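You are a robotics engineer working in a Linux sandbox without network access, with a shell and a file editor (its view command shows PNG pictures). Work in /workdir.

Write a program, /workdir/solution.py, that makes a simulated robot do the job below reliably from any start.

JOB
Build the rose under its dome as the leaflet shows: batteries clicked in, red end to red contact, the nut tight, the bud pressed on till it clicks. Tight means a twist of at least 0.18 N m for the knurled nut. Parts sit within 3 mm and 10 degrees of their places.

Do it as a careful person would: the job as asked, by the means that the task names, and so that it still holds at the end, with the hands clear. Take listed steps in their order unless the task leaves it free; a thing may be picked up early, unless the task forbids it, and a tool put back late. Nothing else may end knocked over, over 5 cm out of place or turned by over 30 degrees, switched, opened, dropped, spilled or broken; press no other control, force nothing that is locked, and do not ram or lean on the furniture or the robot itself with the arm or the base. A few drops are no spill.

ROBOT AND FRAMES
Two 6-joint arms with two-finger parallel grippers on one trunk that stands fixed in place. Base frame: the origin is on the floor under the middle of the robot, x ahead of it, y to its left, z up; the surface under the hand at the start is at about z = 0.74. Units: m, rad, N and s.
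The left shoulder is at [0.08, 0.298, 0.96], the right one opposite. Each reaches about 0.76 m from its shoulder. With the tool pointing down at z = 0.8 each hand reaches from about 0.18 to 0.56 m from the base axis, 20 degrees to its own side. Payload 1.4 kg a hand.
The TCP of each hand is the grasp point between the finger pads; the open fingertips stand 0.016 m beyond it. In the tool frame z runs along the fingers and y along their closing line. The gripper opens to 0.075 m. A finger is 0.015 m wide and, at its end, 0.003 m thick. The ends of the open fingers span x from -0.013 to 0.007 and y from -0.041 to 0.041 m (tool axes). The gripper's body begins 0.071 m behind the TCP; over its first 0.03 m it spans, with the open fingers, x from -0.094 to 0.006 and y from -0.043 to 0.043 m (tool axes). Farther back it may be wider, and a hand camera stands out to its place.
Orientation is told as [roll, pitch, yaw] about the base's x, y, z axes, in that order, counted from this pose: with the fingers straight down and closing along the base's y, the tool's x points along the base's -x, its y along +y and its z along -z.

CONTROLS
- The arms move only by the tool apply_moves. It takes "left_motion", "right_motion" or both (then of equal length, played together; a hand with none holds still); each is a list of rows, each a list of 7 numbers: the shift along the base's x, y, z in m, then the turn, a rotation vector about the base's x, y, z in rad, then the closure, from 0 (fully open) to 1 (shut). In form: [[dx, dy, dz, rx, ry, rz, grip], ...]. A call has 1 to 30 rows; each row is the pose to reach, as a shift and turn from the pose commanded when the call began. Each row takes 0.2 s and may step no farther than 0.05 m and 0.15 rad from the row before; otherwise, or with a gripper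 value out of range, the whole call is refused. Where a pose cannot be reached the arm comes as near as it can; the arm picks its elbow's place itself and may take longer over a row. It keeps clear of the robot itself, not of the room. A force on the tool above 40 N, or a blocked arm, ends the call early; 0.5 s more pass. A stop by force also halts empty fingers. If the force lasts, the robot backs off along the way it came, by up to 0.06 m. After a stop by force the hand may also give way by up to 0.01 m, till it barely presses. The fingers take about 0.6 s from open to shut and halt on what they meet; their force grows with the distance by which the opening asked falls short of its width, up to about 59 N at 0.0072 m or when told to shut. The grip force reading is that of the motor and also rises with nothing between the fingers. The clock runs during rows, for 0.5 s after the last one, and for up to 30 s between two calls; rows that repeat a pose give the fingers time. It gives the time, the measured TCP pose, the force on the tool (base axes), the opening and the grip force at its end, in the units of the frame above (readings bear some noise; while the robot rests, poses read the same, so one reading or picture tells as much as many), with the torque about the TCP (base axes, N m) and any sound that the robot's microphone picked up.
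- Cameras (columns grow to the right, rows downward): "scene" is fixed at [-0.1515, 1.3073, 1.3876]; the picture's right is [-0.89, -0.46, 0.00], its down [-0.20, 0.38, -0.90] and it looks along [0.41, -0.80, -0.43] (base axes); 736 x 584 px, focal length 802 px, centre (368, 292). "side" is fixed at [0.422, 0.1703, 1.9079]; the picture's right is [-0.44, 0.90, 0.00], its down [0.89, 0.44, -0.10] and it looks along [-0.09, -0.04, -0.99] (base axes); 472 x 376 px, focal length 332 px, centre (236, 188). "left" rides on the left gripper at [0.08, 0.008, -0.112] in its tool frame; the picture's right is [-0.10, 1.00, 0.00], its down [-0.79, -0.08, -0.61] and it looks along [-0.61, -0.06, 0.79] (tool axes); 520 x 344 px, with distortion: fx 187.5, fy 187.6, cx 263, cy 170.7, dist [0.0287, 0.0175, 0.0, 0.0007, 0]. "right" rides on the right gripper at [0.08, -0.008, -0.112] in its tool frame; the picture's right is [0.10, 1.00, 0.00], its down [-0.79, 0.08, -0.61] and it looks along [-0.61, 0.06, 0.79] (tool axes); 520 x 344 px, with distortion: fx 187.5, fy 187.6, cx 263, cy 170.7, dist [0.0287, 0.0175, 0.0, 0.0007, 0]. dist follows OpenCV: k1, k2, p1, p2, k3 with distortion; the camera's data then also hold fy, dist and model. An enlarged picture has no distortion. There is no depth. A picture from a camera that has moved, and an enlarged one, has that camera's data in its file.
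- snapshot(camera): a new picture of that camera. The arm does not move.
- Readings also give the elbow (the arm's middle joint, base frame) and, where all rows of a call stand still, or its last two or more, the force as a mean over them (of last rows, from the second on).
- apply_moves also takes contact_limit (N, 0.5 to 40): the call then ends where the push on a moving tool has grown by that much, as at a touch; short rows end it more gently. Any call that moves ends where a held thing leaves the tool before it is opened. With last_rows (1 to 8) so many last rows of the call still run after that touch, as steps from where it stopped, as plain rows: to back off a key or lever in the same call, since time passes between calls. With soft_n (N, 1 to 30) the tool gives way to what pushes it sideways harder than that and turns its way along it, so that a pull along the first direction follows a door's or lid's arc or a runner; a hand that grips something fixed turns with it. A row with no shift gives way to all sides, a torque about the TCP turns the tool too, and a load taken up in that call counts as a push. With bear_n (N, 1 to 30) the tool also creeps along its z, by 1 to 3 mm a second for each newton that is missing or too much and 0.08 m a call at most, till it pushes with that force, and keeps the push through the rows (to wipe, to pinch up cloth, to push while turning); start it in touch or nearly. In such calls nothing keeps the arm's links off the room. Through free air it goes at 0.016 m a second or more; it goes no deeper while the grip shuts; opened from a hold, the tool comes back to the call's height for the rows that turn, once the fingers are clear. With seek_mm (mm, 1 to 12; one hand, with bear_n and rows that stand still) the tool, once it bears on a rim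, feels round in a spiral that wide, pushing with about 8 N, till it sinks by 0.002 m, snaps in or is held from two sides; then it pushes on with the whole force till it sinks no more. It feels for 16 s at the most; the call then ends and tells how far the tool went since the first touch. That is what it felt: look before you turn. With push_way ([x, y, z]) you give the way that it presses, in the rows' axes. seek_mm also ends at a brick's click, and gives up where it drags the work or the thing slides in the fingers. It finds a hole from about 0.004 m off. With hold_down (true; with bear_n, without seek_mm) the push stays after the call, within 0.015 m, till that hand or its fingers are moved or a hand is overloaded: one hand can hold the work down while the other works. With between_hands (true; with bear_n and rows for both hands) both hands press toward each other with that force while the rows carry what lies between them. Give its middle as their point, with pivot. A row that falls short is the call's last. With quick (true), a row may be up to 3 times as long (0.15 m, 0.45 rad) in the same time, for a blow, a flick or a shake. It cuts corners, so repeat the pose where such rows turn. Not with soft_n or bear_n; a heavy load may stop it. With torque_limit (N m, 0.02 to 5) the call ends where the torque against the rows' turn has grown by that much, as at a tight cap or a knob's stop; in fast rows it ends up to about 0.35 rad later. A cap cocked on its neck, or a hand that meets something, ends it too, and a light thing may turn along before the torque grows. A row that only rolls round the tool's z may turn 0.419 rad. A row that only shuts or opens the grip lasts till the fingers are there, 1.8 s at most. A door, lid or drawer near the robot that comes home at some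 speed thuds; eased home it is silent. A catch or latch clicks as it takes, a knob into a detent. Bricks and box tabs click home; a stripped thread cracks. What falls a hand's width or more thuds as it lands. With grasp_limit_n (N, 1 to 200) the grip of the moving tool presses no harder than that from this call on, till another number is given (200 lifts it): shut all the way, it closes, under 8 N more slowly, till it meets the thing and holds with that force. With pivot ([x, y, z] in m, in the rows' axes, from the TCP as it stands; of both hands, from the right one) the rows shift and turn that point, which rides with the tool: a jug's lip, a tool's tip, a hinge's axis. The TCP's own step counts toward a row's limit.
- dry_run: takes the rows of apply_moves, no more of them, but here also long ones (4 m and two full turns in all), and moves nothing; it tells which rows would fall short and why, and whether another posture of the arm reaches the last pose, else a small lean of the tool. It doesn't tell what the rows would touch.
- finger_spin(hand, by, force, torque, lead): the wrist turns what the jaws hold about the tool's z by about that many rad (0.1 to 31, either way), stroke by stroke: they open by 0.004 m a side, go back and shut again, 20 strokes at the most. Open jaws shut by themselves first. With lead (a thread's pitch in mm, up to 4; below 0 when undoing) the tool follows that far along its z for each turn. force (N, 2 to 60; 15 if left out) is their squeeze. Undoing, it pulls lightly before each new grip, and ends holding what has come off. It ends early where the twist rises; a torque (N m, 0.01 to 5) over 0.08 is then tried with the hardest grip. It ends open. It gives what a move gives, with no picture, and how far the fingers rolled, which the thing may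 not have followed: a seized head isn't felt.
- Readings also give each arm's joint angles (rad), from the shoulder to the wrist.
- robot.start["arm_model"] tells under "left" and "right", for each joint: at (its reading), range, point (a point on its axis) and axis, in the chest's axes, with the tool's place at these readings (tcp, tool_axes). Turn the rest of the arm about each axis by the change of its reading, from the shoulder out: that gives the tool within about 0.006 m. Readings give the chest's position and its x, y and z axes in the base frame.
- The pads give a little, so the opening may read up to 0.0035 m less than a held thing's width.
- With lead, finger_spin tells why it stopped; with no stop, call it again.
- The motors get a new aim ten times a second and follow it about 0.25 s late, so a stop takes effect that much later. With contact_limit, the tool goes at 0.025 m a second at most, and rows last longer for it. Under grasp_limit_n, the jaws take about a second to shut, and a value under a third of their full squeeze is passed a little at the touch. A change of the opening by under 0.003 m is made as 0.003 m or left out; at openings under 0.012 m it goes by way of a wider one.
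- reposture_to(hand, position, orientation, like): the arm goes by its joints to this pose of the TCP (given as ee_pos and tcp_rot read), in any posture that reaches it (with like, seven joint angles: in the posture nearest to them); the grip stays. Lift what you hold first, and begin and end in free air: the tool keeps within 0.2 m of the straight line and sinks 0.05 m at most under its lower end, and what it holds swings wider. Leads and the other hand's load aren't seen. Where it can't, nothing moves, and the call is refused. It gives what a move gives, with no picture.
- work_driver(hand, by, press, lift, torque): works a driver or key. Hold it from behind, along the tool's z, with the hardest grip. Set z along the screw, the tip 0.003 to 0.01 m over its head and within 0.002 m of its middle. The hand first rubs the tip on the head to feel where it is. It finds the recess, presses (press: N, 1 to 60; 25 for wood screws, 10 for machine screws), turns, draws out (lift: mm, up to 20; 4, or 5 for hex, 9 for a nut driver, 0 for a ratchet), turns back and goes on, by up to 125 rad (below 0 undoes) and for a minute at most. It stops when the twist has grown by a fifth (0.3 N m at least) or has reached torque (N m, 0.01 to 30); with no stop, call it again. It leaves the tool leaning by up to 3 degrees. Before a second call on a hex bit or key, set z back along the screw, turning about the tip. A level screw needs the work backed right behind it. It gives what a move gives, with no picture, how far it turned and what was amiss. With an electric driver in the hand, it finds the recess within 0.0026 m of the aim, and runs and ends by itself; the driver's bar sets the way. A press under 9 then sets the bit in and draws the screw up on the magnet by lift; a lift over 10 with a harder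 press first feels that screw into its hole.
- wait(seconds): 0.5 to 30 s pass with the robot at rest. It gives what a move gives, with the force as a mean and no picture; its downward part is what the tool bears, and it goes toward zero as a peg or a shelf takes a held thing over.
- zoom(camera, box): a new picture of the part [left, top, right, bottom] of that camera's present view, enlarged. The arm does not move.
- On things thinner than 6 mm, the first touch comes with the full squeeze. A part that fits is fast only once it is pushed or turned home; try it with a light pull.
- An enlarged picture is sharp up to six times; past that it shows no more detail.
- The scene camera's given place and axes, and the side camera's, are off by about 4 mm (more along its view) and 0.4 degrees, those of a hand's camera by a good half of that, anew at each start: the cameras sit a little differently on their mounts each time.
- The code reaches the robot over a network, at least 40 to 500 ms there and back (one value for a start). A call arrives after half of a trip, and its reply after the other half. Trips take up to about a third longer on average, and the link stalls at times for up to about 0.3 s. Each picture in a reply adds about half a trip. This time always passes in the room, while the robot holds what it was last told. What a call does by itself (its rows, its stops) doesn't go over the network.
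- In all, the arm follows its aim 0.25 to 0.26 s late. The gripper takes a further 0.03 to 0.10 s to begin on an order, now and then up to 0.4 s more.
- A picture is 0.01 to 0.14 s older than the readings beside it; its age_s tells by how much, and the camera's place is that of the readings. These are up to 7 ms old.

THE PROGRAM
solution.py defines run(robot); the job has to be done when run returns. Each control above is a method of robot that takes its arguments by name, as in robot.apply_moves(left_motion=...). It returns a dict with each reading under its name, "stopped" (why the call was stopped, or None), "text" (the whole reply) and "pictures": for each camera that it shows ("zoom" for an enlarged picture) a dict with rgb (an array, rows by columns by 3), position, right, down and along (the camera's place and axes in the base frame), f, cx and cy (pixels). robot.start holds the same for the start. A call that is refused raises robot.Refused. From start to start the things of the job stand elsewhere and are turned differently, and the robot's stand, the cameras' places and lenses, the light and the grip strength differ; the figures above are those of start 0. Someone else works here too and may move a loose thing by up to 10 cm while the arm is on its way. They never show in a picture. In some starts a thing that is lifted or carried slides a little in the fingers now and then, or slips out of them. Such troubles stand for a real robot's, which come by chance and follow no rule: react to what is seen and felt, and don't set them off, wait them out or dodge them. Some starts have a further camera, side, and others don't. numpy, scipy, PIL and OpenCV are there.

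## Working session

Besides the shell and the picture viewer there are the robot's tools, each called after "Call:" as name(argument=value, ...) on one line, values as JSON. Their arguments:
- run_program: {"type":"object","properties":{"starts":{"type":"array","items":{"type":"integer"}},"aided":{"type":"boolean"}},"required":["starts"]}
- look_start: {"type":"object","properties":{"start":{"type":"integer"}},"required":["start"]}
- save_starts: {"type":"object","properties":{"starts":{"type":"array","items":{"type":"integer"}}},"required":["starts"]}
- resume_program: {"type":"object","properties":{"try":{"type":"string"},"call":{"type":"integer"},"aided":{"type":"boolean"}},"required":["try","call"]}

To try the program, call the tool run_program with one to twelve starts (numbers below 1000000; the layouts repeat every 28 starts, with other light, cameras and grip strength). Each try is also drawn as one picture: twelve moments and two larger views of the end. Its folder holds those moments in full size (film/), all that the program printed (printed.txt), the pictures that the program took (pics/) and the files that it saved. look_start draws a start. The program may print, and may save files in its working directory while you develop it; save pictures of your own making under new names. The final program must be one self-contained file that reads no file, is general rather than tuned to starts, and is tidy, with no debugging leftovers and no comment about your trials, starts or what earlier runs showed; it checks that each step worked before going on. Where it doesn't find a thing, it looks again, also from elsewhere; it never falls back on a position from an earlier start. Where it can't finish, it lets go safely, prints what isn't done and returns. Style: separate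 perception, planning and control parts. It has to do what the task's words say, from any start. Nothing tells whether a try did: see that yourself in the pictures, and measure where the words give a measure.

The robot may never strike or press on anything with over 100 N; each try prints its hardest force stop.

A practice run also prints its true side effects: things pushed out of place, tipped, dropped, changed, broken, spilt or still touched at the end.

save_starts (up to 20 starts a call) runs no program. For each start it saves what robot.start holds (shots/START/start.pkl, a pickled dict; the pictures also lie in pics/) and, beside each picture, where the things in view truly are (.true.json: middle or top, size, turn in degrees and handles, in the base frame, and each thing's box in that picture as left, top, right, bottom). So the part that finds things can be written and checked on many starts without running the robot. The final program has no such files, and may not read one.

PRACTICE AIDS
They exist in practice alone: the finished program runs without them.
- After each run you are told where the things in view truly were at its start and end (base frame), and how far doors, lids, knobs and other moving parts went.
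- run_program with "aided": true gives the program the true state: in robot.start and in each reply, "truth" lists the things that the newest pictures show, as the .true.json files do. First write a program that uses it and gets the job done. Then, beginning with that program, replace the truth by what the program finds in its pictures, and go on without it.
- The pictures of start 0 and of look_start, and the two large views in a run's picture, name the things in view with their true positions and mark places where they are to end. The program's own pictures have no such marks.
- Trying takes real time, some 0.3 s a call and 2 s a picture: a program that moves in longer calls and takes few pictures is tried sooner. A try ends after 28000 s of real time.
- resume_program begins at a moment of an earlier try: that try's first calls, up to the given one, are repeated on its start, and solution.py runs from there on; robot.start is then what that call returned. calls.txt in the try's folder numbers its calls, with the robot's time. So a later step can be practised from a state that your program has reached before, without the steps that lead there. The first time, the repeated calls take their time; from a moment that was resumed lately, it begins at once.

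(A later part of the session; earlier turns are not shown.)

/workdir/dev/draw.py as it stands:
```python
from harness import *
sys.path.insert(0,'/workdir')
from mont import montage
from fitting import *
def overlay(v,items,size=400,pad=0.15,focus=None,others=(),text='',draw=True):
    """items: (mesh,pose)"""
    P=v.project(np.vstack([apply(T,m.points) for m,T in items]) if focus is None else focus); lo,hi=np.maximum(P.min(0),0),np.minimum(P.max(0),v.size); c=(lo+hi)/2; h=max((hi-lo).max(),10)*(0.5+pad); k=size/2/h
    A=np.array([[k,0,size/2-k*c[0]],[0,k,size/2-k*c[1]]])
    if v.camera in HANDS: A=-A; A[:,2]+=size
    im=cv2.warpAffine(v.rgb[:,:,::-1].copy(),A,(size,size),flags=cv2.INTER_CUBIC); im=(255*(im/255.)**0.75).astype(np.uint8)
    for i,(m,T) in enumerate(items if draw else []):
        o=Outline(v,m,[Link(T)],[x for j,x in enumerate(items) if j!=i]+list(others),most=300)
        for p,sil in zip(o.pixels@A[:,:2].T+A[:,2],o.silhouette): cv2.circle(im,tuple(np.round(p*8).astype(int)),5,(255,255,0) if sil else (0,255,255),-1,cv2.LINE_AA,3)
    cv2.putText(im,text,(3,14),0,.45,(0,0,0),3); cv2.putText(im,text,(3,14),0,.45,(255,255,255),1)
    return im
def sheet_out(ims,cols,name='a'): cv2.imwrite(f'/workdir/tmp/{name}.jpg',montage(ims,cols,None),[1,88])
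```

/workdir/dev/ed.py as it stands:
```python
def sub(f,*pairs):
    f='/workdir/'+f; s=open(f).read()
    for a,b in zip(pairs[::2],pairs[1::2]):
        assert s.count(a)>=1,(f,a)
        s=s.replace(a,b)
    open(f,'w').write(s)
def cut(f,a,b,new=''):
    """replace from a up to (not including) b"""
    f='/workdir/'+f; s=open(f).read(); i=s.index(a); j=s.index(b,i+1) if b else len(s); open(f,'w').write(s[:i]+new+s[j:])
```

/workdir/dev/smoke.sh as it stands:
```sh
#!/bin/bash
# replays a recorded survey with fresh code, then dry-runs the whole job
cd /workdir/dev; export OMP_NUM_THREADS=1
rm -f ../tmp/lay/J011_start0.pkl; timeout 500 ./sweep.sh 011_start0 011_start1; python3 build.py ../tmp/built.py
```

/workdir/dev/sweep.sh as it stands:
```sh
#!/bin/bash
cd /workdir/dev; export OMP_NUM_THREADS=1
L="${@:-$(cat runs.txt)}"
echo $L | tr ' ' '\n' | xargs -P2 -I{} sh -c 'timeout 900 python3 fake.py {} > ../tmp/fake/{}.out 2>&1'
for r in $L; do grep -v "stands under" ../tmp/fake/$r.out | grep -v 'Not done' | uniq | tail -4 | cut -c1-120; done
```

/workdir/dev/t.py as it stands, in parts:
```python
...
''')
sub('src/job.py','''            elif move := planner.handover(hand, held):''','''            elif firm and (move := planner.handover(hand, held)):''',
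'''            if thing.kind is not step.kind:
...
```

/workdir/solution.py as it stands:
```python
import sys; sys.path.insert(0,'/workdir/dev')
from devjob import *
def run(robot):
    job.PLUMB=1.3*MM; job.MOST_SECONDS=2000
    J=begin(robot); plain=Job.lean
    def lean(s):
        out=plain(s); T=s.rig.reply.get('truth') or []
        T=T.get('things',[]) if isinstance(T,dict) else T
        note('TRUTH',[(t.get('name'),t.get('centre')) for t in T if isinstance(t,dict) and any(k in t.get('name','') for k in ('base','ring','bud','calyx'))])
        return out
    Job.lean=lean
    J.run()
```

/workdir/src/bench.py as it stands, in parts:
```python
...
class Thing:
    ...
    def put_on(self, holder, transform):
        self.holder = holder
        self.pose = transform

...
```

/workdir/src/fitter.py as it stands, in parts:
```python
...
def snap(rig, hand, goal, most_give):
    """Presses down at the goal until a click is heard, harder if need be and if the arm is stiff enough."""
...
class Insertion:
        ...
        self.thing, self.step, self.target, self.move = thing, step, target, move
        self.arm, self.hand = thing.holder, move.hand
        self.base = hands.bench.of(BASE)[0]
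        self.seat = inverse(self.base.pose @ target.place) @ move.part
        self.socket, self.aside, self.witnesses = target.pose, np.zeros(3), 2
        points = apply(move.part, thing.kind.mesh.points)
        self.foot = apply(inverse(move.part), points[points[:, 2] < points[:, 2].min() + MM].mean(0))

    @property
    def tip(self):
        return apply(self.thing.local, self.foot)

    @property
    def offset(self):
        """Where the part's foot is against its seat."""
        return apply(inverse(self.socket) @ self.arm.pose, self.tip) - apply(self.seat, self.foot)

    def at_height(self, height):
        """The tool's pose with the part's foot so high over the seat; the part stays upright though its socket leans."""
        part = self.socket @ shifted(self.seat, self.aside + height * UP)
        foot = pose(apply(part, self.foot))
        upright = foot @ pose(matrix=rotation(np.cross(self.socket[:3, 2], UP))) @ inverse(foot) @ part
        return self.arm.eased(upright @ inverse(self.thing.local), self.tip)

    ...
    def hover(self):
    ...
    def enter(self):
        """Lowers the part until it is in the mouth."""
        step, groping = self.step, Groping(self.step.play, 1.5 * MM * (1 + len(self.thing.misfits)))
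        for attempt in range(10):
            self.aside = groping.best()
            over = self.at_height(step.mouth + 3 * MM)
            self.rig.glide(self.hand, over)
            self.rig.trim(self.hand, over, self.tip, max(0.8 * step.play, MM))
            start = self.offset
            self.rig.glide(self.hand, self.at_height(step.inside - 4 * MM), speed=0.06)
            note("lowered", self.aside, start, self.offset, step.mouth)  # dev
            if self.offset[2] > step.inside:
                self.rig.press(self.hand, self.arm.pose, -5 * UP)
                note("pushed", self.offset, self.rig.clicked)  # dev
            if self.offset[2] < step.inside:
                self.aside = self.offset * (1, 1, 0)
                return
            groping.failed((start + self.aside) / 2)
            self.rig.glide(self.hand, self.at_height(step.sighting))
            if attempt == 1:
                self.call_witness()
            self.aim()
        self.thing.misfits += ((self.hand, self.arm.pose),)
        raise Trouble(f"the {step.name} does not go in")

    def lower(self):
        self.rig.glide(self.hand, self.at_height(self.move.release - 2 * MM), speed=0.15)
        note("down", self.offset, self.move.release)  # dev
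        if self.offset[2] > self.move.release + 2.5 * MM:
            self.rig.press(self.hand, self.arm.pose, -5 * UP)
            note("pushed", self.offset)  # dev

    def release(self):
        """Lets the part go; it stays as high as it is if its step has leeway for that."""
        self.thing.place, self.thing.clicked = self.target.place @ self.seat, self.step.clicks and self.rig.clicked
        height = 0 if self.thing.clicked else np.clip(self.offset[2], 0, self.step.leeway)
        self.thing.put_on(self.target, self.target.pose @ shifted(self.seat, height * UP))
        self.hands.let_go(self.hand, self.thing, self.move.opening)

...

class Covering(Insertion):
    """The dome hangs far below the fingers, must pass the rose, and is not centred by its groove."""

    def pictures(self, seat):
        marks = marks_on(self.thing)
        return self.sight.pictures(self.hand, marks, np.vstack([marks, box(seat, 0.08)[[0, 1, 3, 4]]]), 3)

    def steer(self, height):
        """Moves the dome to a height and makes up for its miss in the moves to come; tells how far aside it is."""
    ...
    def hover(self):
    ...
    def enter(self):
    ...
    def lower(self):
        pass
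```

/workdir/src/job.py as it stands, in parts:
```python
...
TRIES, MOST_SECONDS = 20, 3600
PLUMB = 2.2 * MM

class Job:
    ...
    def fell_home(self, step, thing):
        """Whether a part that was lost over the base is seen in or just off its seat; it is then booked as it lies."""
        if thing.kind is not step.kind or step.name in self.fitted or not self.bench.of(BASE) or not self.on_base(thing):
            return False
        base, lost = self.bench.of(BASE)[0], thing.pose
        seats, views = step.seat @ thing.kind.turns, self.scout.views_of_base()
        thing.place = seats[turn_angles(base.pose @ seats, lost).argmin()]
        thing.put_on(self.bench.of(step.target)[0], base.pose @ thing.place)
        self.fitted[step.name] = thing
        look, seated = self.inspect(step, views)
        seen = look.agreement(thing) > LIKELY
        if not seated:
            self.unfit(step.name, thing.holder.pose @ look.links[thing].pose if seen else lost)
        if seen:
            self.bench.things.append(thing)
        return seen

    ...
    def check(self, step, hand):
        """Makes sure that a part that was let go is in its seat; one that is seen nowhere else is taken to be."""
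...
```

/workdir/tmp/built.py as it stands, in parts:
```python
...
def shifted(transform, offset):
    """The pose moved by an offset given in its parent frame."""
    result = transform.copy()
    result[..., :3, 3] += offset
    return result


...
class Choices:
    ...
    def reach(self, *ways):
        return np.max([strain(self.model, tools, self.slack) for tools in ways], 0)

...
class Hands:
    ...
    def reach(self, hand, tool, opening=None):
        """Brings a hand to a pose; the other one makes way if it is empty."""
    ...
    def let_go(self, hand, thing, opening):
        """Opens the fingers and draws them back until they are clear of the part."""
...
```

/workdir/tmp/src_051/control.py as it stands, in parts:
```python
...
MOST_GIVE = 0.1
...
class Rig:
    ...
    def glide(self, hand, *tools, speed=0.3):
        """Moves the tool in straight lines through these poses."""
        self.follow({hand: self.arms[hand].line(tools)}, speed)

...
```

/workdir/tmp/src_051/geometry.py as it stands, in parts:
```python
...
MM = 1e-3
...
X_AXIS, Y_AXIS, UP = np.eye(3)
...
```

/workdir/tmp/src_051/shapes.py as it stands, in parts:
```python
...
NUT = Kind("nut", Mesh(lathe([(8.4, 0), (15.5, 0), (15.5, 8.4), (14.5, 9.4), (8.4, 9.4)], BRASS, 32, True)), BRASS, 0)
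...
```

```bash
cd /workdir; python3 - <<'EOF'
import sys; sys.path.insert(0,'dev')
from ed import *
sub('src/fitter.py','''    @property
    def offset(self):''','''    @property
    def clicked(self):
        return self.step.clicks and self.rig.clicked

    @property
    def offset(self):''')
sub('src/fitter.py','''            if self.offset[2] > step.inside:
                self.rig.press''','''            if self.offset[2] > step.inside and not self.clicked:
                self.rig.press''')
sub('src/fitter.py','''            if self.offset[2] < step.inside:
                self.aside''','''            if self.offset[2] < step.inside or self.clicked:
                self.aside''')
cut('src/fitter.py','    def release(self):','class Covering','''    def book(self):
        """Counts the part as seated; it stays as high as it is if its step has leeway for that."""
        self.thing.place, self.thing.clicked = self.target.place @ self.seat, self.clicked
        height = 0 if self.clicked else np.clip(self.offset[2], 0, self.step.leeway)
        self.thing.put_on(self.target, self.target.pose @ shifted(self.seat, height * UP))

    def run(self):
        """Ends with the part still in the fingers; after trouble it is lifted out again, unless it has clicked."""
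        self.hands.reach(self.hand, self.at_height(self.step.entry))
        self.rig.clicked = False
        try:
            self.hover()
            self.enter()
            if self.step.clicks and self.move.release < 3 * MM:
                snap(self.rig, self.hand, lambda: self.at_height(self.offset[2]), MOST_GIVE)
            elif self.thing.kind is not NUT and not self.clicked:
                self.lower()
        except Trouble:
            if not self.clicked:
                self.rig.glide(self.hand, self.at_height(self.step.entry))
                raise
        self.book()


''')
sub('src/job.py','''            self.fitted[step.name] = thing
        self.check(step, hand)''','''            self.fitted[step.name] = thing
            self.hands.let_go(hand, thing, move.opening)
        self.check(step, hand)''')
sub('src/job.py','PLUMB = 2.2 * MM','PLUMB = 2 * MM')
EOF
grep -n "release(" src/*.py dev/sweep* dev/dry* 2>/dev/null | head; cat src/control.py | sed -n '/def read/,$p'; cat src/screwing.py
```

```text
    def read(self, reply):
        self.reading = list(reply[self.hand + "_joint angles"])
        joints = read_joints(reply, self.hand)
        lag = self.chain.solve(self.command) - joints
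        self.command_known &= abs(lag).max() < 0.07
        self.stance = Stance(self.model, joints, np.nan_to_num(lag), reply[self.hand + "_width"])

    @property
    def pose(self):
        return self.stance.tool

    @property
    def joints(self):
        return self.stance.true_joints

    @property
    def width(self):
        return self.stance.width

    def opening(self, width):
        """Sets the opening for the rows to come."""
        self.closure = float(np.clip(1 - width / FULL_OPENING, 0, 1))

    def lags(self, joints, push):
        """How far the joints lag while the tool pushes with this force, and how much more as they move."""
        weight = self.model.weight_torques(joints)
        pushing = self.chain.jacobian(joints)[:3].T @ (push + self.weight * UP)
        return SAG + SAG_BY_LOAD * weight + pushing / JOINT_STIFFNESS, FRICTION + FRICTION_BY_LOAD * abs(weight - pushing)

    def commands(self, path, pushes=None):
        """Poses to command so that the true joints pass these angles in turn, with the tool pushing so."""
        before, poses = self.joints, []
        standing, friction = self.lags(before, np.zeros(3))
        drag = np.clip((self.stance.lag - standing) / friction, -1, 1)
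        for joints, push in zip(path, np.broadcast_to(0.0 if pushes is None else pushes, (len(path), 3))):
            drag = np.clip(drag + (joints - before) / 0.002, -1, 1)
            standing, friction = self.lags(joints, push)
            lag = standing + drag * friction
            readings = joints - self.model.joint_errors(joints - self.model.values[self.model.ZERO], lag)
            poses.append(self.chain.forward(readings + lag))
            before = joints
        return poses

    def paced(self, path, speed):
        """The joint angles for each row along a path from where the arm stands; speed 1 is the fastest."""
        corners = np.vstack([self.joints, path])
        parts = np.ceil(abs(np.diff(corners, axis=0)).max(1) / 0.03 + 1e-9).astype(int)
        dense = np.vstack([np.linspace(a, b, n, endpoint=False) for a, b, n in zip(corners, corners[1:], parts)]
                          + [corners[-1]])
        tools = self.chain.forward(dense)
        steps = np.max([np.linalg.norm(np.diff(tools[:, :3, 3], axis=0), axis=1) / ROW_SHIFT,
                        turn_angles(tools[1:], tools[:-1]) / ROW_TURN,
                        abs(np.diff(dense, axis=0)).max(1) / ROW_JOINT], 0)
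        way = np.r_[0, np.cumsum(steps + 1e-9)] / speed
        shares = np.r_[0.5, np.ones(max(0, int(np.ceil(way[-1] - 1.5)))), 0.65, 0.3, 0.1]
        marks = np.cumsum(shares) / shares.sum() * way[-1]
        return np.column_stack([np.interp(marks, way, angles) for angles in dense.T])

    def within_limits(self, poses):
        """These commands, with more put in where a row would be too long."""
        rows = [self.command]
        for goal in poses:
            step = difference(goal, rows[-1])
            parts = int(max(np.linalg.norm(step[:3]) / 0.049, np.linalg.norm(step[3:]) / 0.147)) + 1
            rows += [*between(rows[-1], goal, parts + 1)[1:-1], goal] if parts > 1 else [goal]
        return rows[1:]

    def eased(self, tool, pivot=FINGERTIP * UP):
        """The pose, leant about a point in its frame by as little as brings it within reach."""
        centre = pose(apply(tool, pivot))
        tools = centre @ LEANS @ inverse(centre) @ tool
        return tools[np.argmax(self.model.slack(self.model.solve(tools)) > 0.01)]

    def line(self, tools):
        """The joint angles on straight lines from where the tool is through these poses."""
        corners = [self.pose, *tools]
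        path = self.model.solve(np.vstack([between(a, b, 9)[1:] for a, b in zip(corners, corners[1:])]))
        if self.model.slack(path).min() < -0.01:
            raise Trouble(f"the {self.hand} arm cannot reach there")
        return path


class Rig:
    """The robot's controls; clicked tells whether a click has been heard since it was last cleared."""

    def __init__(self, robot, models):
        self.robot, self.reply = robot, robot.start
        self.arms = {hand: Arm(models[hand], robot.start) for hand in HANDS}
        self.clicked, self.time = False, 0.0

    def call(self, name, **arguments):
        try:
            self.reply = getattr(self.robot, name)(**arguments)
        except self.robot.Refused as refusal:
            raise Trouble(str(refusal))
        self.time = self.reply.get("t", self.time)
        self.clicked |= bool(re.search("snap|click", str(self.reply.get("heard"))))
        return self.reply

    def read(self, hands):
        for hand in hands:
            self.arms[hand].read(self.reply)

    def stances(self):
        return {hand: arm.stance for hand, arm in self.arms.items()}

    def play(self, poses, opening=None, **options):
        """Commands these poses for each hand, a row each; the fingers go to the opening once the hand is under way."""
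        poses = {hand: self.arms[hand].within_limits(goals) for hand, goals in poses.items()}
        count = max(map(len, poses.values()))
        for first in range(0, count, MOST_ROWS):
            motions, ends = {}, {}
            for hand, row_poses in poses.items():
                arm = self.arms[hand]
                rows = motions[hand + "_motion"] = []
                for row in range(first, min(count, first + MOST_ROWS)):
                    ends[hand] = row_poses[min(row, len(row_poses) - 1)]
                    if opening is not None and row == min(4, count // 2):
                        arm.opening(opening)
                    rows.append([*map(float, difference(ends[hand], arm.command)), arm.closure])
            reply = self.call("apply_moves", **motions, **options)
            stopped = reply["stopped"] or "; ".join(re.findall(".*out of reach.*", reply["text"]))
            if stopped:
                for hand, arm in self.arms.items():
                    arm.command, arm.command_known = read_tool(self.reply, hand), False
                self.read(HANDS)
                raise Trouble(stopped)
            for hand in poses:
                self.arms[hand].command = ends[hand]
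            self.read(poses)

    def regain(self, hand):
        """Makes the commanded pose known again; only in free air."""
        arm = self.arms[hand]
        if not arm.command_known:
            angles = Rotation.from_matrix(arm.command[:3, :3] @ TOOL_DOWN).as_euler("xyz")
            before = arm.pose  # dev
            with suppress(Trouble):
                self.call("reposture_to", hand=hand, position=arm.command[:3, 3].tolist(), orientation=angles.tolist(),
                          like=arm.reading)
                arm.command_known = True
            self.read([hand])
            note("regain", hand, difference(arm.pose, before), arm.command_known)  # dev

    def follow(self, paths, speed=1.0, opening=None):
        """Moves the hands along paths of true joint angles."""
        self.play({hand: self.arms[hand].commands(self.arms[hand].paced(path, speed)) for hand, path in paths.items()}, opening)

    def glide(self, hand, *tools, speed=0.3):
        """Moves the tool in straight lines through these poses."""
        self.follow({hand: self.arms[hand].line(tools)}, speed)

    def trim(self, hand, goal, point, within):
        """Corrects the tool until this point in its frame lies where it would at the goal."""
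        arm, aim = self.arms[hand], goal
        for _ in range(3):
            miss = apply(goal, point) - apply(arm.pose, point)
            if np.linalg.norm(miss * (1, 1, 0.5)) < within:
                return
            self.glide(hand, aim)
            aim = shifted(aim, 0.6 * (apply(goal, point) - apply(arm.pose, point)))

    def press(self, hand, goal, force):
        """Goes to a pose, pushes there with this force and eases off; gives the tool's pose at the height of the push."""
        arm = self.arms[hand]
        joints, rows = arm.line([goal])[-1], int(np.linalg.norm(force) / 4) + 2
        ramp = np.r_[np.linspace(0, 1, rows + 1)[1:], 1][:, None] * force
        self.play({hand: arm.commands(np.r_[np.linspace(arm.joints, joints, rows + 1)[1:], [joints]], ramp)})
        pressed = arm.pose
        self.play({hand: arm.commands([arm.joints] * (rows // 2), np.linspace(force, 0 * force, rows // 2 + 1)[1:])})
        return pressed

    def wipe(self, hand, goal, force):
        """Presses down where the tool is, moves to the goal against the friction, and eases off."""
        arm = self.arms[hand]
        path = arm.paced(arm.line([goal]), 0.2)
        push = force * (0.4 * unit(goal[:3, 3] - arm.pose[:3, 3]) - UP)
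        pushes = [*np.linspace(0 * UP, -force * UP, 3), *[push] * len(path), -force * UP, 0 * UP]
        self.play({hand: arm.commands([*[arm.joints] * 3, *path, *path[[-1, -1]]], np.array(pushes))})

    def unload(self, hand):
        """Stops making up for the weight of what the hand has set down."""
        arm = self.arms[hand]
        if arm.weight:
            self.play({hand: arm.commands([arm.joints] * 2, [arm.weight / 2 * -UP, arm.weight * -UP])})
            arm.weight = 0.0

    def open_to(self, hand, width):
        self.play({hand: [self.arms[hand].command]}, width)

    def shut(self, hand, force=200):
        self.arms[hand].closure = 1.0
        self.play({hand: [self.arms[hand].command]}, grasp_limit_n=force)
import itertools
import numpy as np
from geometry import *
from kinematics import *
from armmodel import *
from shapes import *
from control import *
from collision import *
from grasps import *
from planner import *
from sight import *
from skills import *

# ----------------------------------------------------------------------------
# Turning the nut down its post.
# ----------------------------------------------------------------------------
SWEEP_STEP = 5 * DEG
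NUT_OPENING, NUT_SEAT, NUT_TRAVEL, NUT_PITCH = np.array([43, 44.6, 4.4, 1.5]) * MM
HOLDING_PUSH, FIRM_TWIST, AMPLE_TWIST = 19, 0.27, 0.38


def spun(tool, centre, angles):
    """A tool pose turned clockwise about an upright axis by each of these angles."""
    return np.array([pose(centre) @ turn(UP, -angle) @ pose(-centre) @ tool for angle in angles])


class Screwing:
    def __init__(self, hands, nut, base):
        self.hands, self.rig, self.sight, self.nut, self.base = hands, hands.rig, hands.sight, nut, base
        self.friction = 0.0

    def open_ways(self, model, tools):
        """Which of these poses an arm can take with the fingers open."""
        obstacles = Obstacles.of([thing.shape for thing in self.hands.bench.things if thing is not self.nut])
        joints = model.solve(tools)
        free = (model.slack(joints) > 0.08) & (model.slack(model.solve(backed(tools, 0.03))) > 0.02)
        if free.any():
            balls = arm_balls(model, joints[free], NUT_OPENING, fine=False)
            free[free] = (obstacles.room(balls, 5 * MM) > 0.5 * MM) & (table_room(balls) > 5 * MM)
        return free

    def best_stroke(self):
        """The arm, its grasp at the start of a stroke and the stroke's angle.

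        The less the joints other than the wrist's roll have to sway, the less the base is dragged about.
        """
        strokes, angles = [], np.arange(0, 2 * np.pi, SWEEP_STEP)
        upright = pose(self.nut.pose[:3, 3])
        for arm, grasp in itertools.product(self.rig.arms.values(), across_axis(NUT, 31, [(7.5, 5)], range(-55, 20, 5))):
            tools = spun(upright @ grasp.pose, self.nut.middle, angles)
            free = np.tile(self.open_ways(arm.model, tools), 2)
            lengths = [np.argmin(np.r_[free[first:], False]) - 1 for first in range(len(angles))]
            tools = np.roll(tools, -np.argmax(lengths), 0)[:max(lengths) + 1]
            if len(tools) > 3:
                sway = np.linalg.norm(np.diff(arm.model.solve(tools)[:, :5], axis=0), axis=1).mean() / SWEEP_STEP
                stroke = max(lengths) * SWEEP_STEP
                strokes.append((min(stroke, np.pi) - 2 * sway, arm, inverse(upright) @ tools[0], stroke))
        if not strokes:
            raise Trouble("no hand can turn the nut")
        return max(strokes, key=lambda entry: entry[0])[1:]

    def look(self, hand):
        views = self.sight.pictures(hand, marks_on(self.nut), box(self.base.middle, 0.08))
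        look = self.sight.anchor(views, {self.base: STANDING, self.nut: spread([0.25 * MM, 0.25 * MM, 2 * MM], [DEG, DEG, 1e-4])})
        note("nut", look, self.nut, self.base, look.links[self.nut].pose[:3, 3])  # dev
        if look.agreement(self.nut) < 0.4:
            raise Trouble("the nut is not seen on its post")
        look.adopt()
        spin = hole_spin(views[0], self.base)
        note("spin %.0f" % (spin / DEG))  # dev
        if abs(spin) > 10 * DEG:
            self.base.pose = self.base.pose @ turn(UP, spin)
        return look

    def twist(self, arm):
        """The torque with which the nut resists being turned clockwise, less what the joints' friction adds."""
        lever = arm.pose[:3, 3] - self.nut.middle
        return self.rig.reply[arm.hand + "_torque"][2] + np.cross(lever, self.rig.reply[arm.hand + "_force"])[2] - self.friction

    def idle(self, arm, start, stroke):
        """Learns what twist is read while the open fingers go round the nut."""
        twists = []
        for angle in np.array([1, 2, 3]) / 3 * min(stroke, 36 * DEG):
            self.swing(arm, start, [angle], 0)
            twists.append(self.twist(arm))
        note("idle", *["%.2f" % twist for twist in twists])  # dev
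        self.friction = max(np.mean(twists), 0.04)
        self.swing(arm, start, np.linspace(angle, 0, 9), 0)

    def swing(self, arm, start, angles, push):
        """Takes the tool through these turns from the start, pushing down with this force."""
        path = arm.paced(arm.model.solve(spun(start, self.nut.middle, angles)), 1.0)
        self.rig.play({arm.hand: arm.commands(path, -push * UP)})

    @staticmethod
    def push(arm):
        return -min(HOLDING_PUSH, MOST_GIVE / arm.model.give(arm.joints, UP)) * UP

    def tighten(self, arm, stroke):
        """Turns in small steps while the push keeps the base from spinning; gives the angle and the greatest twist."""
        start, done, twists = arm.pose, 0.0, np.zeros(1)
        self.rig.play({arm.hand: arm.commands([arm.joints] * 4, np.linspace(0.25, 1, 4)[:, None] * self.push(arm))})
        while done < stroke and max(twists) < AMPLE_TWIST and sum(twists > 0.15) + sum(twists > FIRM_TWIST) < 7:
            step = min((15 if done > 30 * DEG and max(twists) < 0.1 else 5) * DEG, stroke - done + 1e-6)
            tools = spun(start, self.nut.middle, done + step * np.array([0.5, 1, 1]))
            self.rig.play({arm.hand: arm.commands(arm.model.solve(tools), self.push(arm))})
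            done += step
            twists = np.r_[twists, self.twist(arm)]
            slide = difference(arm.pose, tools[-1])[:3]
            note("turned %.0f twist %.2f" % (done / DEG, twists[-1]), slide, arm.width)  # dev
            if np.linalg.norm(slide[:2]) > 7 * MM:
                break
        self.rig.play({arm.hand: arm.commands([arm.joints] * 3, np.array([[0.6], [0.3], [0]]) * self.push(arm))})
        return done, max(twists)

    def run(self):
        """Runs the nut down stroke by stroke, until it has withstood enough twist in more than one grip.

        Tells whether it has; if not, it spins freely at the post's foot.
        """
        arm, grasp, stroke = self.best_stroke()
        hand, twists, free, spun_in_vain = arm.hand, [], NUT_TRAVEL, 0.0
        note("stroke", hand, stroke / DEG, np.arccos(-grasp[2, 2]) / DEG + 1)  # dev
        self.hands.reach(hand, backed(pose(self.nut.pose[:3, 3]) @ grasp, 0.03), NUT_OPENING)
        for _ in range(int(12 * np.pi / stroke) + 8):
            goal = self.look(hand).correction(arm) @ pose(self.nut.pose[:3, 3]) @ grasp
            self.rig.glide(hand, goal)
            if not self.friction:
                self.idle(arm, goal, stroke)
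            self.rig.trim(hand, goal, FINGERTIP * UP, 1.5 * MM)
            self.rig.shut(hand)
            done = min(stroke, (min(free, self.nut.local[2, 3] - NUT_SEAT) - 0.6 * MM) / NUT_PITCH * 2 * np.pi)
            if done > stroke / 2:
                free -= done * NUT_PITCH / (2 * np.pi)
                self.swing(arm, arm.pose, np.linspace(0, done, 40)[1:], 4)
                note("swung %.0f twist %.2f" % (done / DEG, self.twist(arm)))  # dev
            else:
                done, twist = self.tighten(arm, stroke)
                twists.append(twist)
                spun_in_vain += done * (twist < FIRM_TWIST and self.nut.local[2, 3] < NUT_SEAT + 0.8 * MM)
            self.rig.open_to(hand, NUT_OPENING)
            tight = sum(twist > FIRM_TWIST for twist in twists) >= 2 or sum(twist > 0.2 for twist in twists) >= 4
            if tight or spun_in_vain > 3 * np.pi:
                self.hands.let_go(hand, self.nut, NUT_OPENING)
                self.look(hand)
                return tight
            self.swing(arm, goal, np.linspace(done, 0, 40), 0)
        raise Trouble("the nut does not get tight")
```

```bash
cd /workdir; dev/smoke.sh 2>&1 | tail -8; python3 dev/build.py; cp solution.py tmp/solution_055.py; rm -rf tmp/src_055; cp -r src tmp/src_055; python3 -m pyflakes solution.py 2>&1 | head; grep -n -i "note(\|checkpoint\|# dev\|/workdir\|open(" solution.py | head
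```

```text
011_start0 60s robot 560s
011_start1 29s robot 602s
twice: {}
unused: []
undefined: set()
lines 4195 longest 132
twice: {}
unused: []
undefined: set()
lines 4195 longest 132
python3.13: No module named pyflakes
```

Call:
run_program(starts=[560,562,564,567,569,571])

```text
start 560: the program ran to its end; ended at 1357 s after 783 calls; force stops 1, the hardest at 40 N; side effects: none; picture: runs/055_start560/film.png
truly, at the start (base frame, m): dome base middle [0.435, 0.11, 0.767], turned -95.0 degrees; battery cover middle [0.331, -0.187, 0.747], turned 110.0 degrees; rose stem middle [0.445, 0.286, 0.799], turned -89.0 degrees; rose leaf middle [0.224, 0.495, 0.745], turned -115.0 degrees; rose leaf middle [0.272, 0.208, 0.745], turned 107.0 degrees; rose leaf middle [0.27, 0.378, 0.755], turned -164.0 degrees; rose calyx middle [0.313, 0.496, 0.761], turned -114.0 degrees; outer petal middle [0.62, 0.534, 0.744], turned 78.0 degrees; outer petal middle [0.391, 0.445, 0.744], turned -83.0 degrees; outer petal middle [0.612, 0.494, 0.744], turned -141.0 degrees; outer petal middle [0.291, 0.068, 0.744], turned 89.0 degrees; large petal ring middle [0.289, 0.586, 0.76], turned 100.0 degrees; small petal ring middle [0.564, 0.14, 0.757], turned -157.0 degrees; clear dome middle [0.51, -0.219, 0.831], turned -50.0 degrees; battery middle [0.546, 0.022, 0.747], turned -74.0 degrees; battery middle [0.505, -0.085, 0.747], turned 146.0 degrees
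truly, at the end (base frame, m): dome base middle [0.435, 0.11, 0.767], turned -96.0 degrees; battery cover middle [0.436, 0.11, 0.777], turned -180.0 degrees; rose stem middle [0.435, 0.11, 0.826], turned 174.0 degrees; rose leaf middle [0.414, 0.112, 0.805], turned 174.0 degrees; rose leaf middle [0.433, 0.089, 0.833], turned -96.0 degrees; rose leaf middle [0.437, 0.132, 0.819], turned 84.0 degrees; rose calyx middle [0.435, 0.11, 0.845], turned 84.0 degrees; outer petal middle [0.407, 0.112, 0.869], turned 174.0 degrees; outer petal middle [0.438, 0.138, 0.869], turned 84.0 degrees; outer petal middle [0.432, 0.082, 0.869], turned -96.0 degrees; outer petal middle [0.463, 0.107, 0.869], turned -6.0 degrees; large petal ring middle [0.435, 0.11, 0.875], turned -54.0 degrees; small petal ring middle [0.435, 0.11, 0.882], turned 172.0 degrees; clear dome middle [0.435, 0.109, 0.861], turned -110.0 degrees; battery middle [0.464, 0.107, 0.761], turned -96.0 degrees; battery middle [0.406, 0.113, 0.761], turned -96.0 degrees
front battery: stopped in row 16 (right hand): the force on the tool passed its limit at 40 N (the readings are from after the stop); the commanded pose is now the measured one
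The rose stands under its dome.

start 562: the program ran to its end; ended at 1411 s after 843 calls; force stops 0; side effects: none; picture: runs/055_start562/film.png
truly, at the start (base frame, m): dome base middle [0.461, -0.224, 0.767], turned -85.0 degrees; battery cover middle [0.395, -0.491, 0.747], turned 11.0 degrees; rose stem middle [0.488, -0.065, 0.799], turned -90.0 degrees; rose leaf middle [0.295, 0.12, 0.75], turned -45.0 degrees; rose leaf middle [0.327, -0.245, 0.745], turned -153.0 degrees; rose leaf middle [0.297, -0.142, 0.745], turned -113.0 degrees; rose calyx middle [0.358, -0.035, 0.761], turned 80.0 degrees; outer petal middle [0.445, 0.133, 0.751], turned 3.0 degrees; outer petal middle [0.538, -0.116, 0.744], turned 6.0 degrees; outer petal middle [0.62, 0.167, 0.744], turned 25.0 degrees; outer petal middle [0.468, 0.267, 0.744], turned -143.0 degrees; large petal ring middle [0.662, 0.05, 0.76], turned -166.0 degrees; small petal ring middle [0.274, 0.204, 0.757], turned -85.0 degrees; clear dome middle [0.58, -0.509, 0.831], turned 139.0 degrees; battery middle [0.607, -0.21, 0.747], turned 106.0 degrees; battery middle [0.508, -0.344, 0.747], turned -39.0 degrees
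truly, at the end (base frame, m): dome base middle [0.461, -0.224, 0.767], turned -85.0 degrees; battery cover middle [0.461, -0.224, 0.777], turned 61.0 degrees; rose stem middle [0.462, -0.223, 0.826], turned -86.0 degrees; rose leaf middle [0.44, -0.226, 0.805], turned -174.0 degrees; rose leaf middle [0.463, -0.245, 0.833], turned -86.0 degrees; rose leaf middle [0.46, -0.202, 0.819], turned 94.0 degrees; rose calyx middle [0.462, -0.223, 0.845], turned 2.0 degrees; outer petal middle [0.434, -0.224, 0.869], turned -178.0 degrees; outer petal middle [0.49, -0.222, 0.869], turned 2.0 degrees; outer petal middle [0.461, -0.196, 0.869], turned 92.0 degrees; outer petal middle [0.462, -0.251, 0.869], turned -88.0 degrees; large petal ring middle [0.462, -0.223, 0.875], turned 132.0 degrees; small petal ring middle [0.462, -0.223, 0.882], turned 136.0 degrees; clear dome middle [0.461, -0.225, 0.861], turned 170.0 degrees; battery middle [0.432, -0.226, 0.761], turned -85.0 degrees; battery middle [0.49, -0.221, 0.761], turned -85.0 degrees
nut: stopped in row 5 (right hand): the held thing left the tool; the commanded pose is now the measured one
nut: the nut is not where it was
right petal: the fingers missed the petal
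The rose stands under its dome.

start 564: the program ran to its end; ended at 991 s after 751 calls; force stops 0; side effects: none; picture: runs/055_start564/film.png
truly, at the start (base frame, m): dome base middle [0.439, -0.213, 0.767], turned -1.0 degrees; battery cover middle [0.337, -0.503, 0.747], turned 94.0 degrees; rose stem middle [0.448, -0.074, 0.799], turned -91.0 degrees; rose leaf middle [0.31, 0.22, 0.745], turned -90.0 degrees; rose leaf middle [0.37, -0.066, 0.752], turned -9.0 degrees; rose leaf middle [0.225, -0.283, 0.748], turned -32.0 degrees; rose calyx middle [0.224, -0.024, 0.75], turned 180.0 degrees; outer petal middle [0.587, 0.158, 0.744], turned 0.0 degrees; outer petal middle [0.449, 0.275, 0.744], turned -16.0 degrees; outer petal middle [0.719, 0.06, 0.744], turned -124.0 degrees; outer petal middle [0.26, -0.13, 0.744], turned -90.0 degrees; large petal ring middle [0.56, -0.066, 0.76], turned -10.0 degrees; small petal ring middle [0.241, 0.235, 0.757], turned -21.0 degrees; clear dome middle [0.477, -0.476, 0.831], turned -92.0 degrees; battery middle [0.469, -0.587, 0.747], turned -23.0 degrees; battery middle [0.258, -0.601, 0.747], turned 174.0 degrees
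truly, at the end (base frame, m): dome base middle [0.44, -0.213, 0.767], turned -2.0 degrees; battery cover middle [0.439, -0.213, 0.777], turned -27.0 degrees; rose stem middle [0.44, -0.213, 0.826], turned -92.0 degrees; rose leaf middle [0.418, -0.212, 0.819], turned 179.0 degrees; rose leaf middle [0.439, -0.235, 0.805], turned -92.0 degrees; rose leaf middle [0.461, -0.213, 0.833], turned -1.0 degrees; rose calyx middle [0.439, -0.213, 0.845], turned 87.0 degrees; outer petal middle [0.44, -0.185, 0.869], turned 87.0 degrees; outer petal middle [0.439, -0.24, 0.869], turned -93.0 degrees; outer petal middle [0.411, -0.21, 0.869], turned 177.0 degrees; outer petal middle [0.467, -0.215, 0.869], turned -3.0 degrees; large petal ring middle [0.44, -0.213, 0.875], turned 35.0 degrees; small petal ring middle [0.44, -0.213, 0.882], turned -69.0 degrees; clear dome middle [0.438, -0.213, 0.861], turned -91.0 degrees; battery middle [0.44, -0.184, 0.761], turned -2.0 degrees; battery middle [0.439, -0.242, 0.761], turned -2.0 degrees
calyx: right hand out of reach, approached as far as the arm can: row 15 (row 15: the arm would meet the robot's body; short by 0.002 m and 0.052 rad)
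The rose stands under its dome.

start 567: the program ran to its end; ended at 1252 s after 931 calls; force stops 0; side effects: none; picture: runs/055_start567/film.png
truly, at the start (base frame, m): dome base middle [0.526, 0.089, 0.767], turned 67.0 degrees; battery cover middle [0.387, -0.226, 0.747], turned 40.0 degrees; rose stem middle [0.488, 0.235, 0.799], turned -90.0 degrees; rose leaf middle [0.379, 0.537, 0.745], turned -156.0 degrees; rose leaf middle [0.295, 0.033, 0.745], turned -65.0 degrees; rose leaf middle [0.424, 0.284, 0.75], turned 110.0 degrees; rose calyx middle [0.314, 0.534, 0.75], turned 82.0 degrees; outer petal middle [0.753, 0.432, 0.744], turned 118.0 degrees; outer petal middle [0.57, 0.38, 0.77], turned 0.0 degrees; outer petal middle [0.668, 0.333, 0.744], turned 153.0 degrees; outer petal middle [0.625, 0.301, 0.744], turned -102.0 degrees; large petal ring middle [0.442, 0.445, 0.76], turned 18.0 degrees; small petal ring middle [0.376, 0.166, 0.757], turned 146.0 degrees; clear dome middle [0.629, -0.239, 0.831], turned -10.0 degrees; battery middle [0.384, 0.078, 0.747], turned 64.0 degrees; battery middle [0.556, -0.121, 0.747], turned -89.0 degrees
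truly, at the end (base frame, m): dome base middle [0.525, 0.088, 0.767], turned 65.0 degrees; battery cover middle [0.525, 0.088, 0.777], turned -15.0 degrees; rose leaf middle [0.535, 0.107, 0.833], turned 66.0 degrees; rose leaf middle [0.546, 0.079, 0.805], turned -24.0 degrees; rose leaf middle [0.517, 0.068, 0.819], turned -114.0 degrees; rose calyx middle [0.527, 0.087, 0.845], turned 66.0 degrees; outer petal middle [0.827, 0.475, 0.744], turned 152.0 degrees; outer petal middle [0.54, 0.112, 0.869], turned 66.0 degrees; outer petal middle [0.516, 0.062, 0.87], turned -114.0 degrees; outer petal middle [0.554, 0.076, 0.869], turned -24.0 degrees; large petal ring middle [0.442, 0.445, 0.76], turned 18.0 degrees; small petal ring middle [0.376, 0.166, 0.757], turned 146.0 degrees; clear dome middle [0.629, -0.239, 0.831], turned -10.0 degrees; battery middle [0.552, 0.075, 0.762], turned 64.0 degrees; battery middle [0.499, 0.1, 0.761], turned 65.0 degrees; knurled nut middle [0.525, 0.088, 0.789], turned -116.0 degrees
right petal: the petal is not where it was
back petal: the fingers missed the petal
back petal: the petal is not where it was
back petal: the petal cannot be picked up
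back petal: the petal cannot be picked up
back petal: the petal cannot be picked up
back petal: the petal cannot be picked up
back petal: the petal cannot be picked up
back petal: the petal cannot be picked up
back petal: the petal cannot be picked up
back petal: the petal cannot be picked up
back petal: the petal cannot be picked up
back petal: the petal cannot be picked up
back petal: the petal cannot be picked up
back petal: the petal cannot be picked up
back petal: the petal cannot be picked up
back petal: the petal cannot be picked up
back petal: the petal cannot be picked up
back petal: the petal cannot be picked up
back petal: the petal cannot be picked up
back petal: the petal cannot be picked up
Not done: back petal, large ring, small ring, bud, dome

start 569: the program ran to its end; ended at 1126 s after 826 calls; force stops 0; side effects: none; picture: runs/055_start569/film.png
truly, at the start (base frame, m): dome base middle [0.546, -0.33, 0.767], turned 156.0 degrees; battery cover middle [0.387, -0.632, 0.747], turned -140.0 degrees; rose stem middle [0.488, -0.165, 0.799], turned -90.0 degrees; rose leaf middle [0.281, -0.112, 0.745], turned 177.0 degrees; rose leaf middle [0.312, -0.321, 0.745], turned -17.0 degrees; rose leaf middle [0.397, -0.239, 0.745], turned -128.0 degrees; rose calyx middle [0.393, -0.023, 0.761], turned 10.0 degrees; outer petal middle [0.367, 0.151, 0.744], turned 3.0 degrees; outer petal middle [0.692, -0.053, 0.744], turned 113.0 degrees; outer petal middle [0.263, -0.228, 0.744], turned -13.0 degrees; outer petal middle [0.615, 0.047, 0.744], turned 142.0 degrees; large petal ring middle [0.309, 0.147, 0.76], turned 11.0 degrees; small petal ring middle [0.654, 0.047, 0.757], turned -29.0 degrees; clear dome middle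 [0.571, -0.543, 0.831], turned -8.0 degrees; battery middle [0.435, -0.474, 0.747], turned -17.0 degrees; battery middle [0.283, -0.413, 0.747], turned -137.0 degrees
truly, at the end (base frame, m): dome base middle [0.546, -0.33, 0.767], turned 156.0 degrees; battery cover middle [0.546, -0.331, 0.777], turned -43.0 degrees; rose stem middle [0.546, -0.33, 0.826], turned -113.0 degrees; rose leaf middle [0.526, -0.322, 0.833], turned 157.0 degrees; rose leaf middle [0.566, -0.338, 0.819], turned -23.0 degrees; rose leaf middle [0.554, -0.31, 0.805], turned 67.0 degrees; rose calyx middle [0.546, -0.33, 0.845], turned -21.0 degrees; outer petal middle [0.572, -0.34, 0.869], turned -21.0 degrees; outer petal middle [0.52, -0.32, 0.869], turned 159.0 degrees; outer petal middle [0.536, -0.356, 0.869], turned -111.0 degrees; outer petal middle [0.556, -0.304, 0.869], turned 69.0 degrees; large petal ring middle [0.546, -0.331, 0.875], turned 17.0 degrees; small petal ring middle [0.546, -0.331, 0.882], turned -58.0 degrees; clear dome middle [0.546, -0.331, 0.861], turned 48.0 degrees; battery middle [0.534, -0.357, 0.761], turned 156.0 degrees; battery middle [0.558, -0.304, 0.761], turned 154.0 degrees
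back battery: the battery is not where it was
The rose stands under its dome.

start 571: the program ran to its end; ended at 1095 s after 769 calls; force stops 0; side effects: none; picture: runs/055_start571/film.png
truly, at the start (base frame, m): dome base middle [0.465, -0.126, 0.767], turned 4.0 degrees; battery cover middle [0.342, -0.435, 0.747], turned 102.0 degrees; rose stem middle [0.488, 0.035, 0.799], turned -90.0 degrees; rose leaf middle [0.322, 0.075, 0.757], turned -97.0 degrees; rose leaf middle [0.268, 0.176, 0.75], turned -9.0 degrees; rose leaf middle [0.325, -0.048, 0.745], turned -9.0 degrees; rose calyx middle [0.412, 0.075, 0.752], turned -130.0 degrees; outer petal middle [0.594, 0.388, 0.744], turned -43.0 degrees; outer petal middle [0.785, 0.286, 0.744], turned -130.0 degrees; outer petal middle [0.603, 0.021, 0.744], turned -43.0 degrees; outer petal middle [0.625, -0.298, 0.744], turned 105.0 degrees; large petal ring middle [0.423, 0.338, 0.76], turned 112.0 degrees; small petal ring middle [0.624, 0.173, 0.757], turned 85.0 degrees; clear dome middle [0.498, -0.384, 0.831], turned 6.0 degrees; battery middle [0.44, 0.005, 0.747], turned 94.0 degrees; battery middle [0.629, -0.158, 0.747], turned -157.0 degrees
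truly, at the end (base frame, m): dome base middle [0.465, -0.126, 0.767], turned 3.0 degrees; battery cover middle [0.464, -0.126, 0.777], turned -134.0 degrees; rose stem middle [0.465, -0.126, 0.826], turned -87.0 degrees; rose leaf middle [0.486, -0.125, 0.833], turned 3.0 degrees; rose leaf middle [0.443, -0.127, 0.819], turned -177.0 degrees; rose leaf middle [0.465, -0.147, 0.805], turned -88.0 degrees; rose calyx middle [0.464, -0.126, 0.845], turned -87.0 degrees; outer petal middle [0.492, -0.123, 0.869], turned 3.0 degrees; outer petal middle [0.436, -0.127, 0.869], turned -177.0 degrees; outer petal middle [0.466, -0.154, 0.869], turned -87.0 degrees; outer petal middle [0.462, -0.098, 0.869], turned 93.0 degrees; large petal ring middle [0.465, -0.125, 0.875], turned 83.0 degrees; small petal ring middle [0.464, -0.125, 0.882], turned -2.0 degrees; clear dome middle [0.463, -0.127, 0.861], turned -11.0 degrees; battery middle [0.463, -0.097, 0.761], turned 3.0 degrees; battery middle [0.466, -0.155, 0.761], turned 4.0 degrees
cover: the fingers missed the cover
back petal: the left arm cannot reach there
The rose stands under its dome.
```

```bash
cd /workdir; wc -l runs/055_start567/calls.txt; cat dev/pics.py; cat dev/calls.py; awk 'NR>=560 && NR<=700' runs/055_start567/calls.txt | cut -c1-110 | grep -v "zoom\|snapshot" | head -100
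```

```text
931 runs/055_start567/calls.txt
"""pics.py RUN a b cols: the program's pictures between two calls (works without notes)"""
from draw import *
r=path_of(sys.argv[1]); a,b=int(sys.argv[2]),int(sys.argv[3])
calls=[l.split() for l in open(r+'/calls.txt') if l[0].isdigit()]
shots=[(int(c[0]),c[1]) for c in calls if c[3] in ('zoom','snapshot')]
files=sorted((f for f in glob.glob(r+'/pics/*.png') if not os.path.basename(f).startswith('000_')),key=lambda f:int(os.path.basename(f).split('_')[0]))
ims=[]
for (n,t),f in zip(shots[::-1],files[::-1]):
    if a<=n<=b:
        im=cv2.resize(cv2.imread(f),(390,260),interpolation=cv2.INTER_AREA); im=(255*(im/255.)**.7).astype(np.uint8); cv2.putText(im,f'{n} {t}s',(3,14),0,.5,(0,0,0),3); cv2.putText(im,f'{n} {t}s',(3,14),0,.5,(255,255,255),1); ims.insert(0,im)
c=int(sys.argv[4]); print(len(ims)); ims=ims[:24]; ims+=[ims[0]*0]*(-len(ims)%c)
cv2.imwrite('/workdir/tmp/a.jpg',np.vstack([np.hstack(ims[i:i+c]) for i in range(0,len(ims),c)]),[1,85])
from harness import *
run,a,b=sys.argv[1],int(sys.argv[2]),int(sys.argv[3])
for n,name,kw,r in records(path_of(run)):
    if a<=n<=b and name=='apply_moves' and 'refused' not in r:
        h='left' if 'left_motion' in kw else 'right'
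        print(n,h[0],len(kw[h+'_motion']),'t%.0f'%r['t'],np.round(np.array(kw[h+'_motion'][-1][:3])*1e3).astype(int),np.round(np.array(r[h+'_ee_pos'])*1e3,1),'F',r[h+'_force'],'w%.1f'%(1e3*r[h+'_width']),r.get('heard') or '',(r['stopped'] or '')[:60])
561 761.7 s apply_moves
562 764.9 s apply_moves
566 767.3 s apply_moves
567 769.0 s apply_moves
568 770.0 s apply_moves
569 771.5 s apply_moves
572 774.4 s apply_moves
573 775.8 s apply_moves
577 777.7 s apply_moves
581 779.6 s apply_moves
582 781.6 s apply_moves
583 783.0 s apply_moves
584 783.9 s apply_moves
585 785.2 s apply_moves
589 787.2 s apply_moves
590 788.5 s apply_moves
591 789.9 s apply_moves
592 791.9 s apply_moves
593 793.3 s apply_moves
594 794.2 s apply_moves
595 795.8 s apply_moves
600 803.2 s apply_moves
603 805.5 s apply_moves
604 807.4 s apply_moves
605 809.2 s apply_moves
608 813.9 s apply_moves
609 819.4 s apply_moves
610 825.0 s apply_moves
614 827.2 s apply_moves
615 829.1 s apply_moves
616 830.1 s apply_moves
617 831.6 s apply_moves
620 835.6 s apply_moves
621 837.6 s apply_moves
622 839.0 s apply_moves
626 841.2 s apply_moves
627 842.6 s apply_moves
628 844.5 s apply_moves
629 845.9 s apply_moves
630 846.7 s apply_moves
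631 848.1 s apply_moves
635 850.1 s apply_moves
636 852.1 s apply_moves
637 853.6 s apply_moves
638 854.9 s apply_moves
639 856.5 s apply_moves
644 863.8 s apply_moves
647 864.8 s apply_moves
648 866.8 s apply_moves
649 868.2 s apply_moves
650 869.2 s apply_moves
651 870.8 s apply_moves
652 871.5 s reposture_to
653 872.3 s reposture_to
655 880.9 s apply_moves
659 884.1 s apply_moves
660 888.2 s apply_moves
661 889.7 s apply_moves
662 895.1 s apply_moves
663 897.9 s apply_moves
665 900.3 s apply_moves
667 903.2 s apply_moves
669 906.1 s apply_moves
670 909.3 s apply_moves
674 913.0 s apply_moves
678 920.9 s apply_moves
680 924.4 s apply_moves
682 926.8 s apply_moves
684 929.9 s apply_moves
685 933.1 s apply_moves
689 936.9 s apply_moves
693 941.0 s apply_moves
695 944.5 s apply_moves
697 947.0 s apply_moves
699 950.1 s apply_moves
700 953.2 s apply_moves
```

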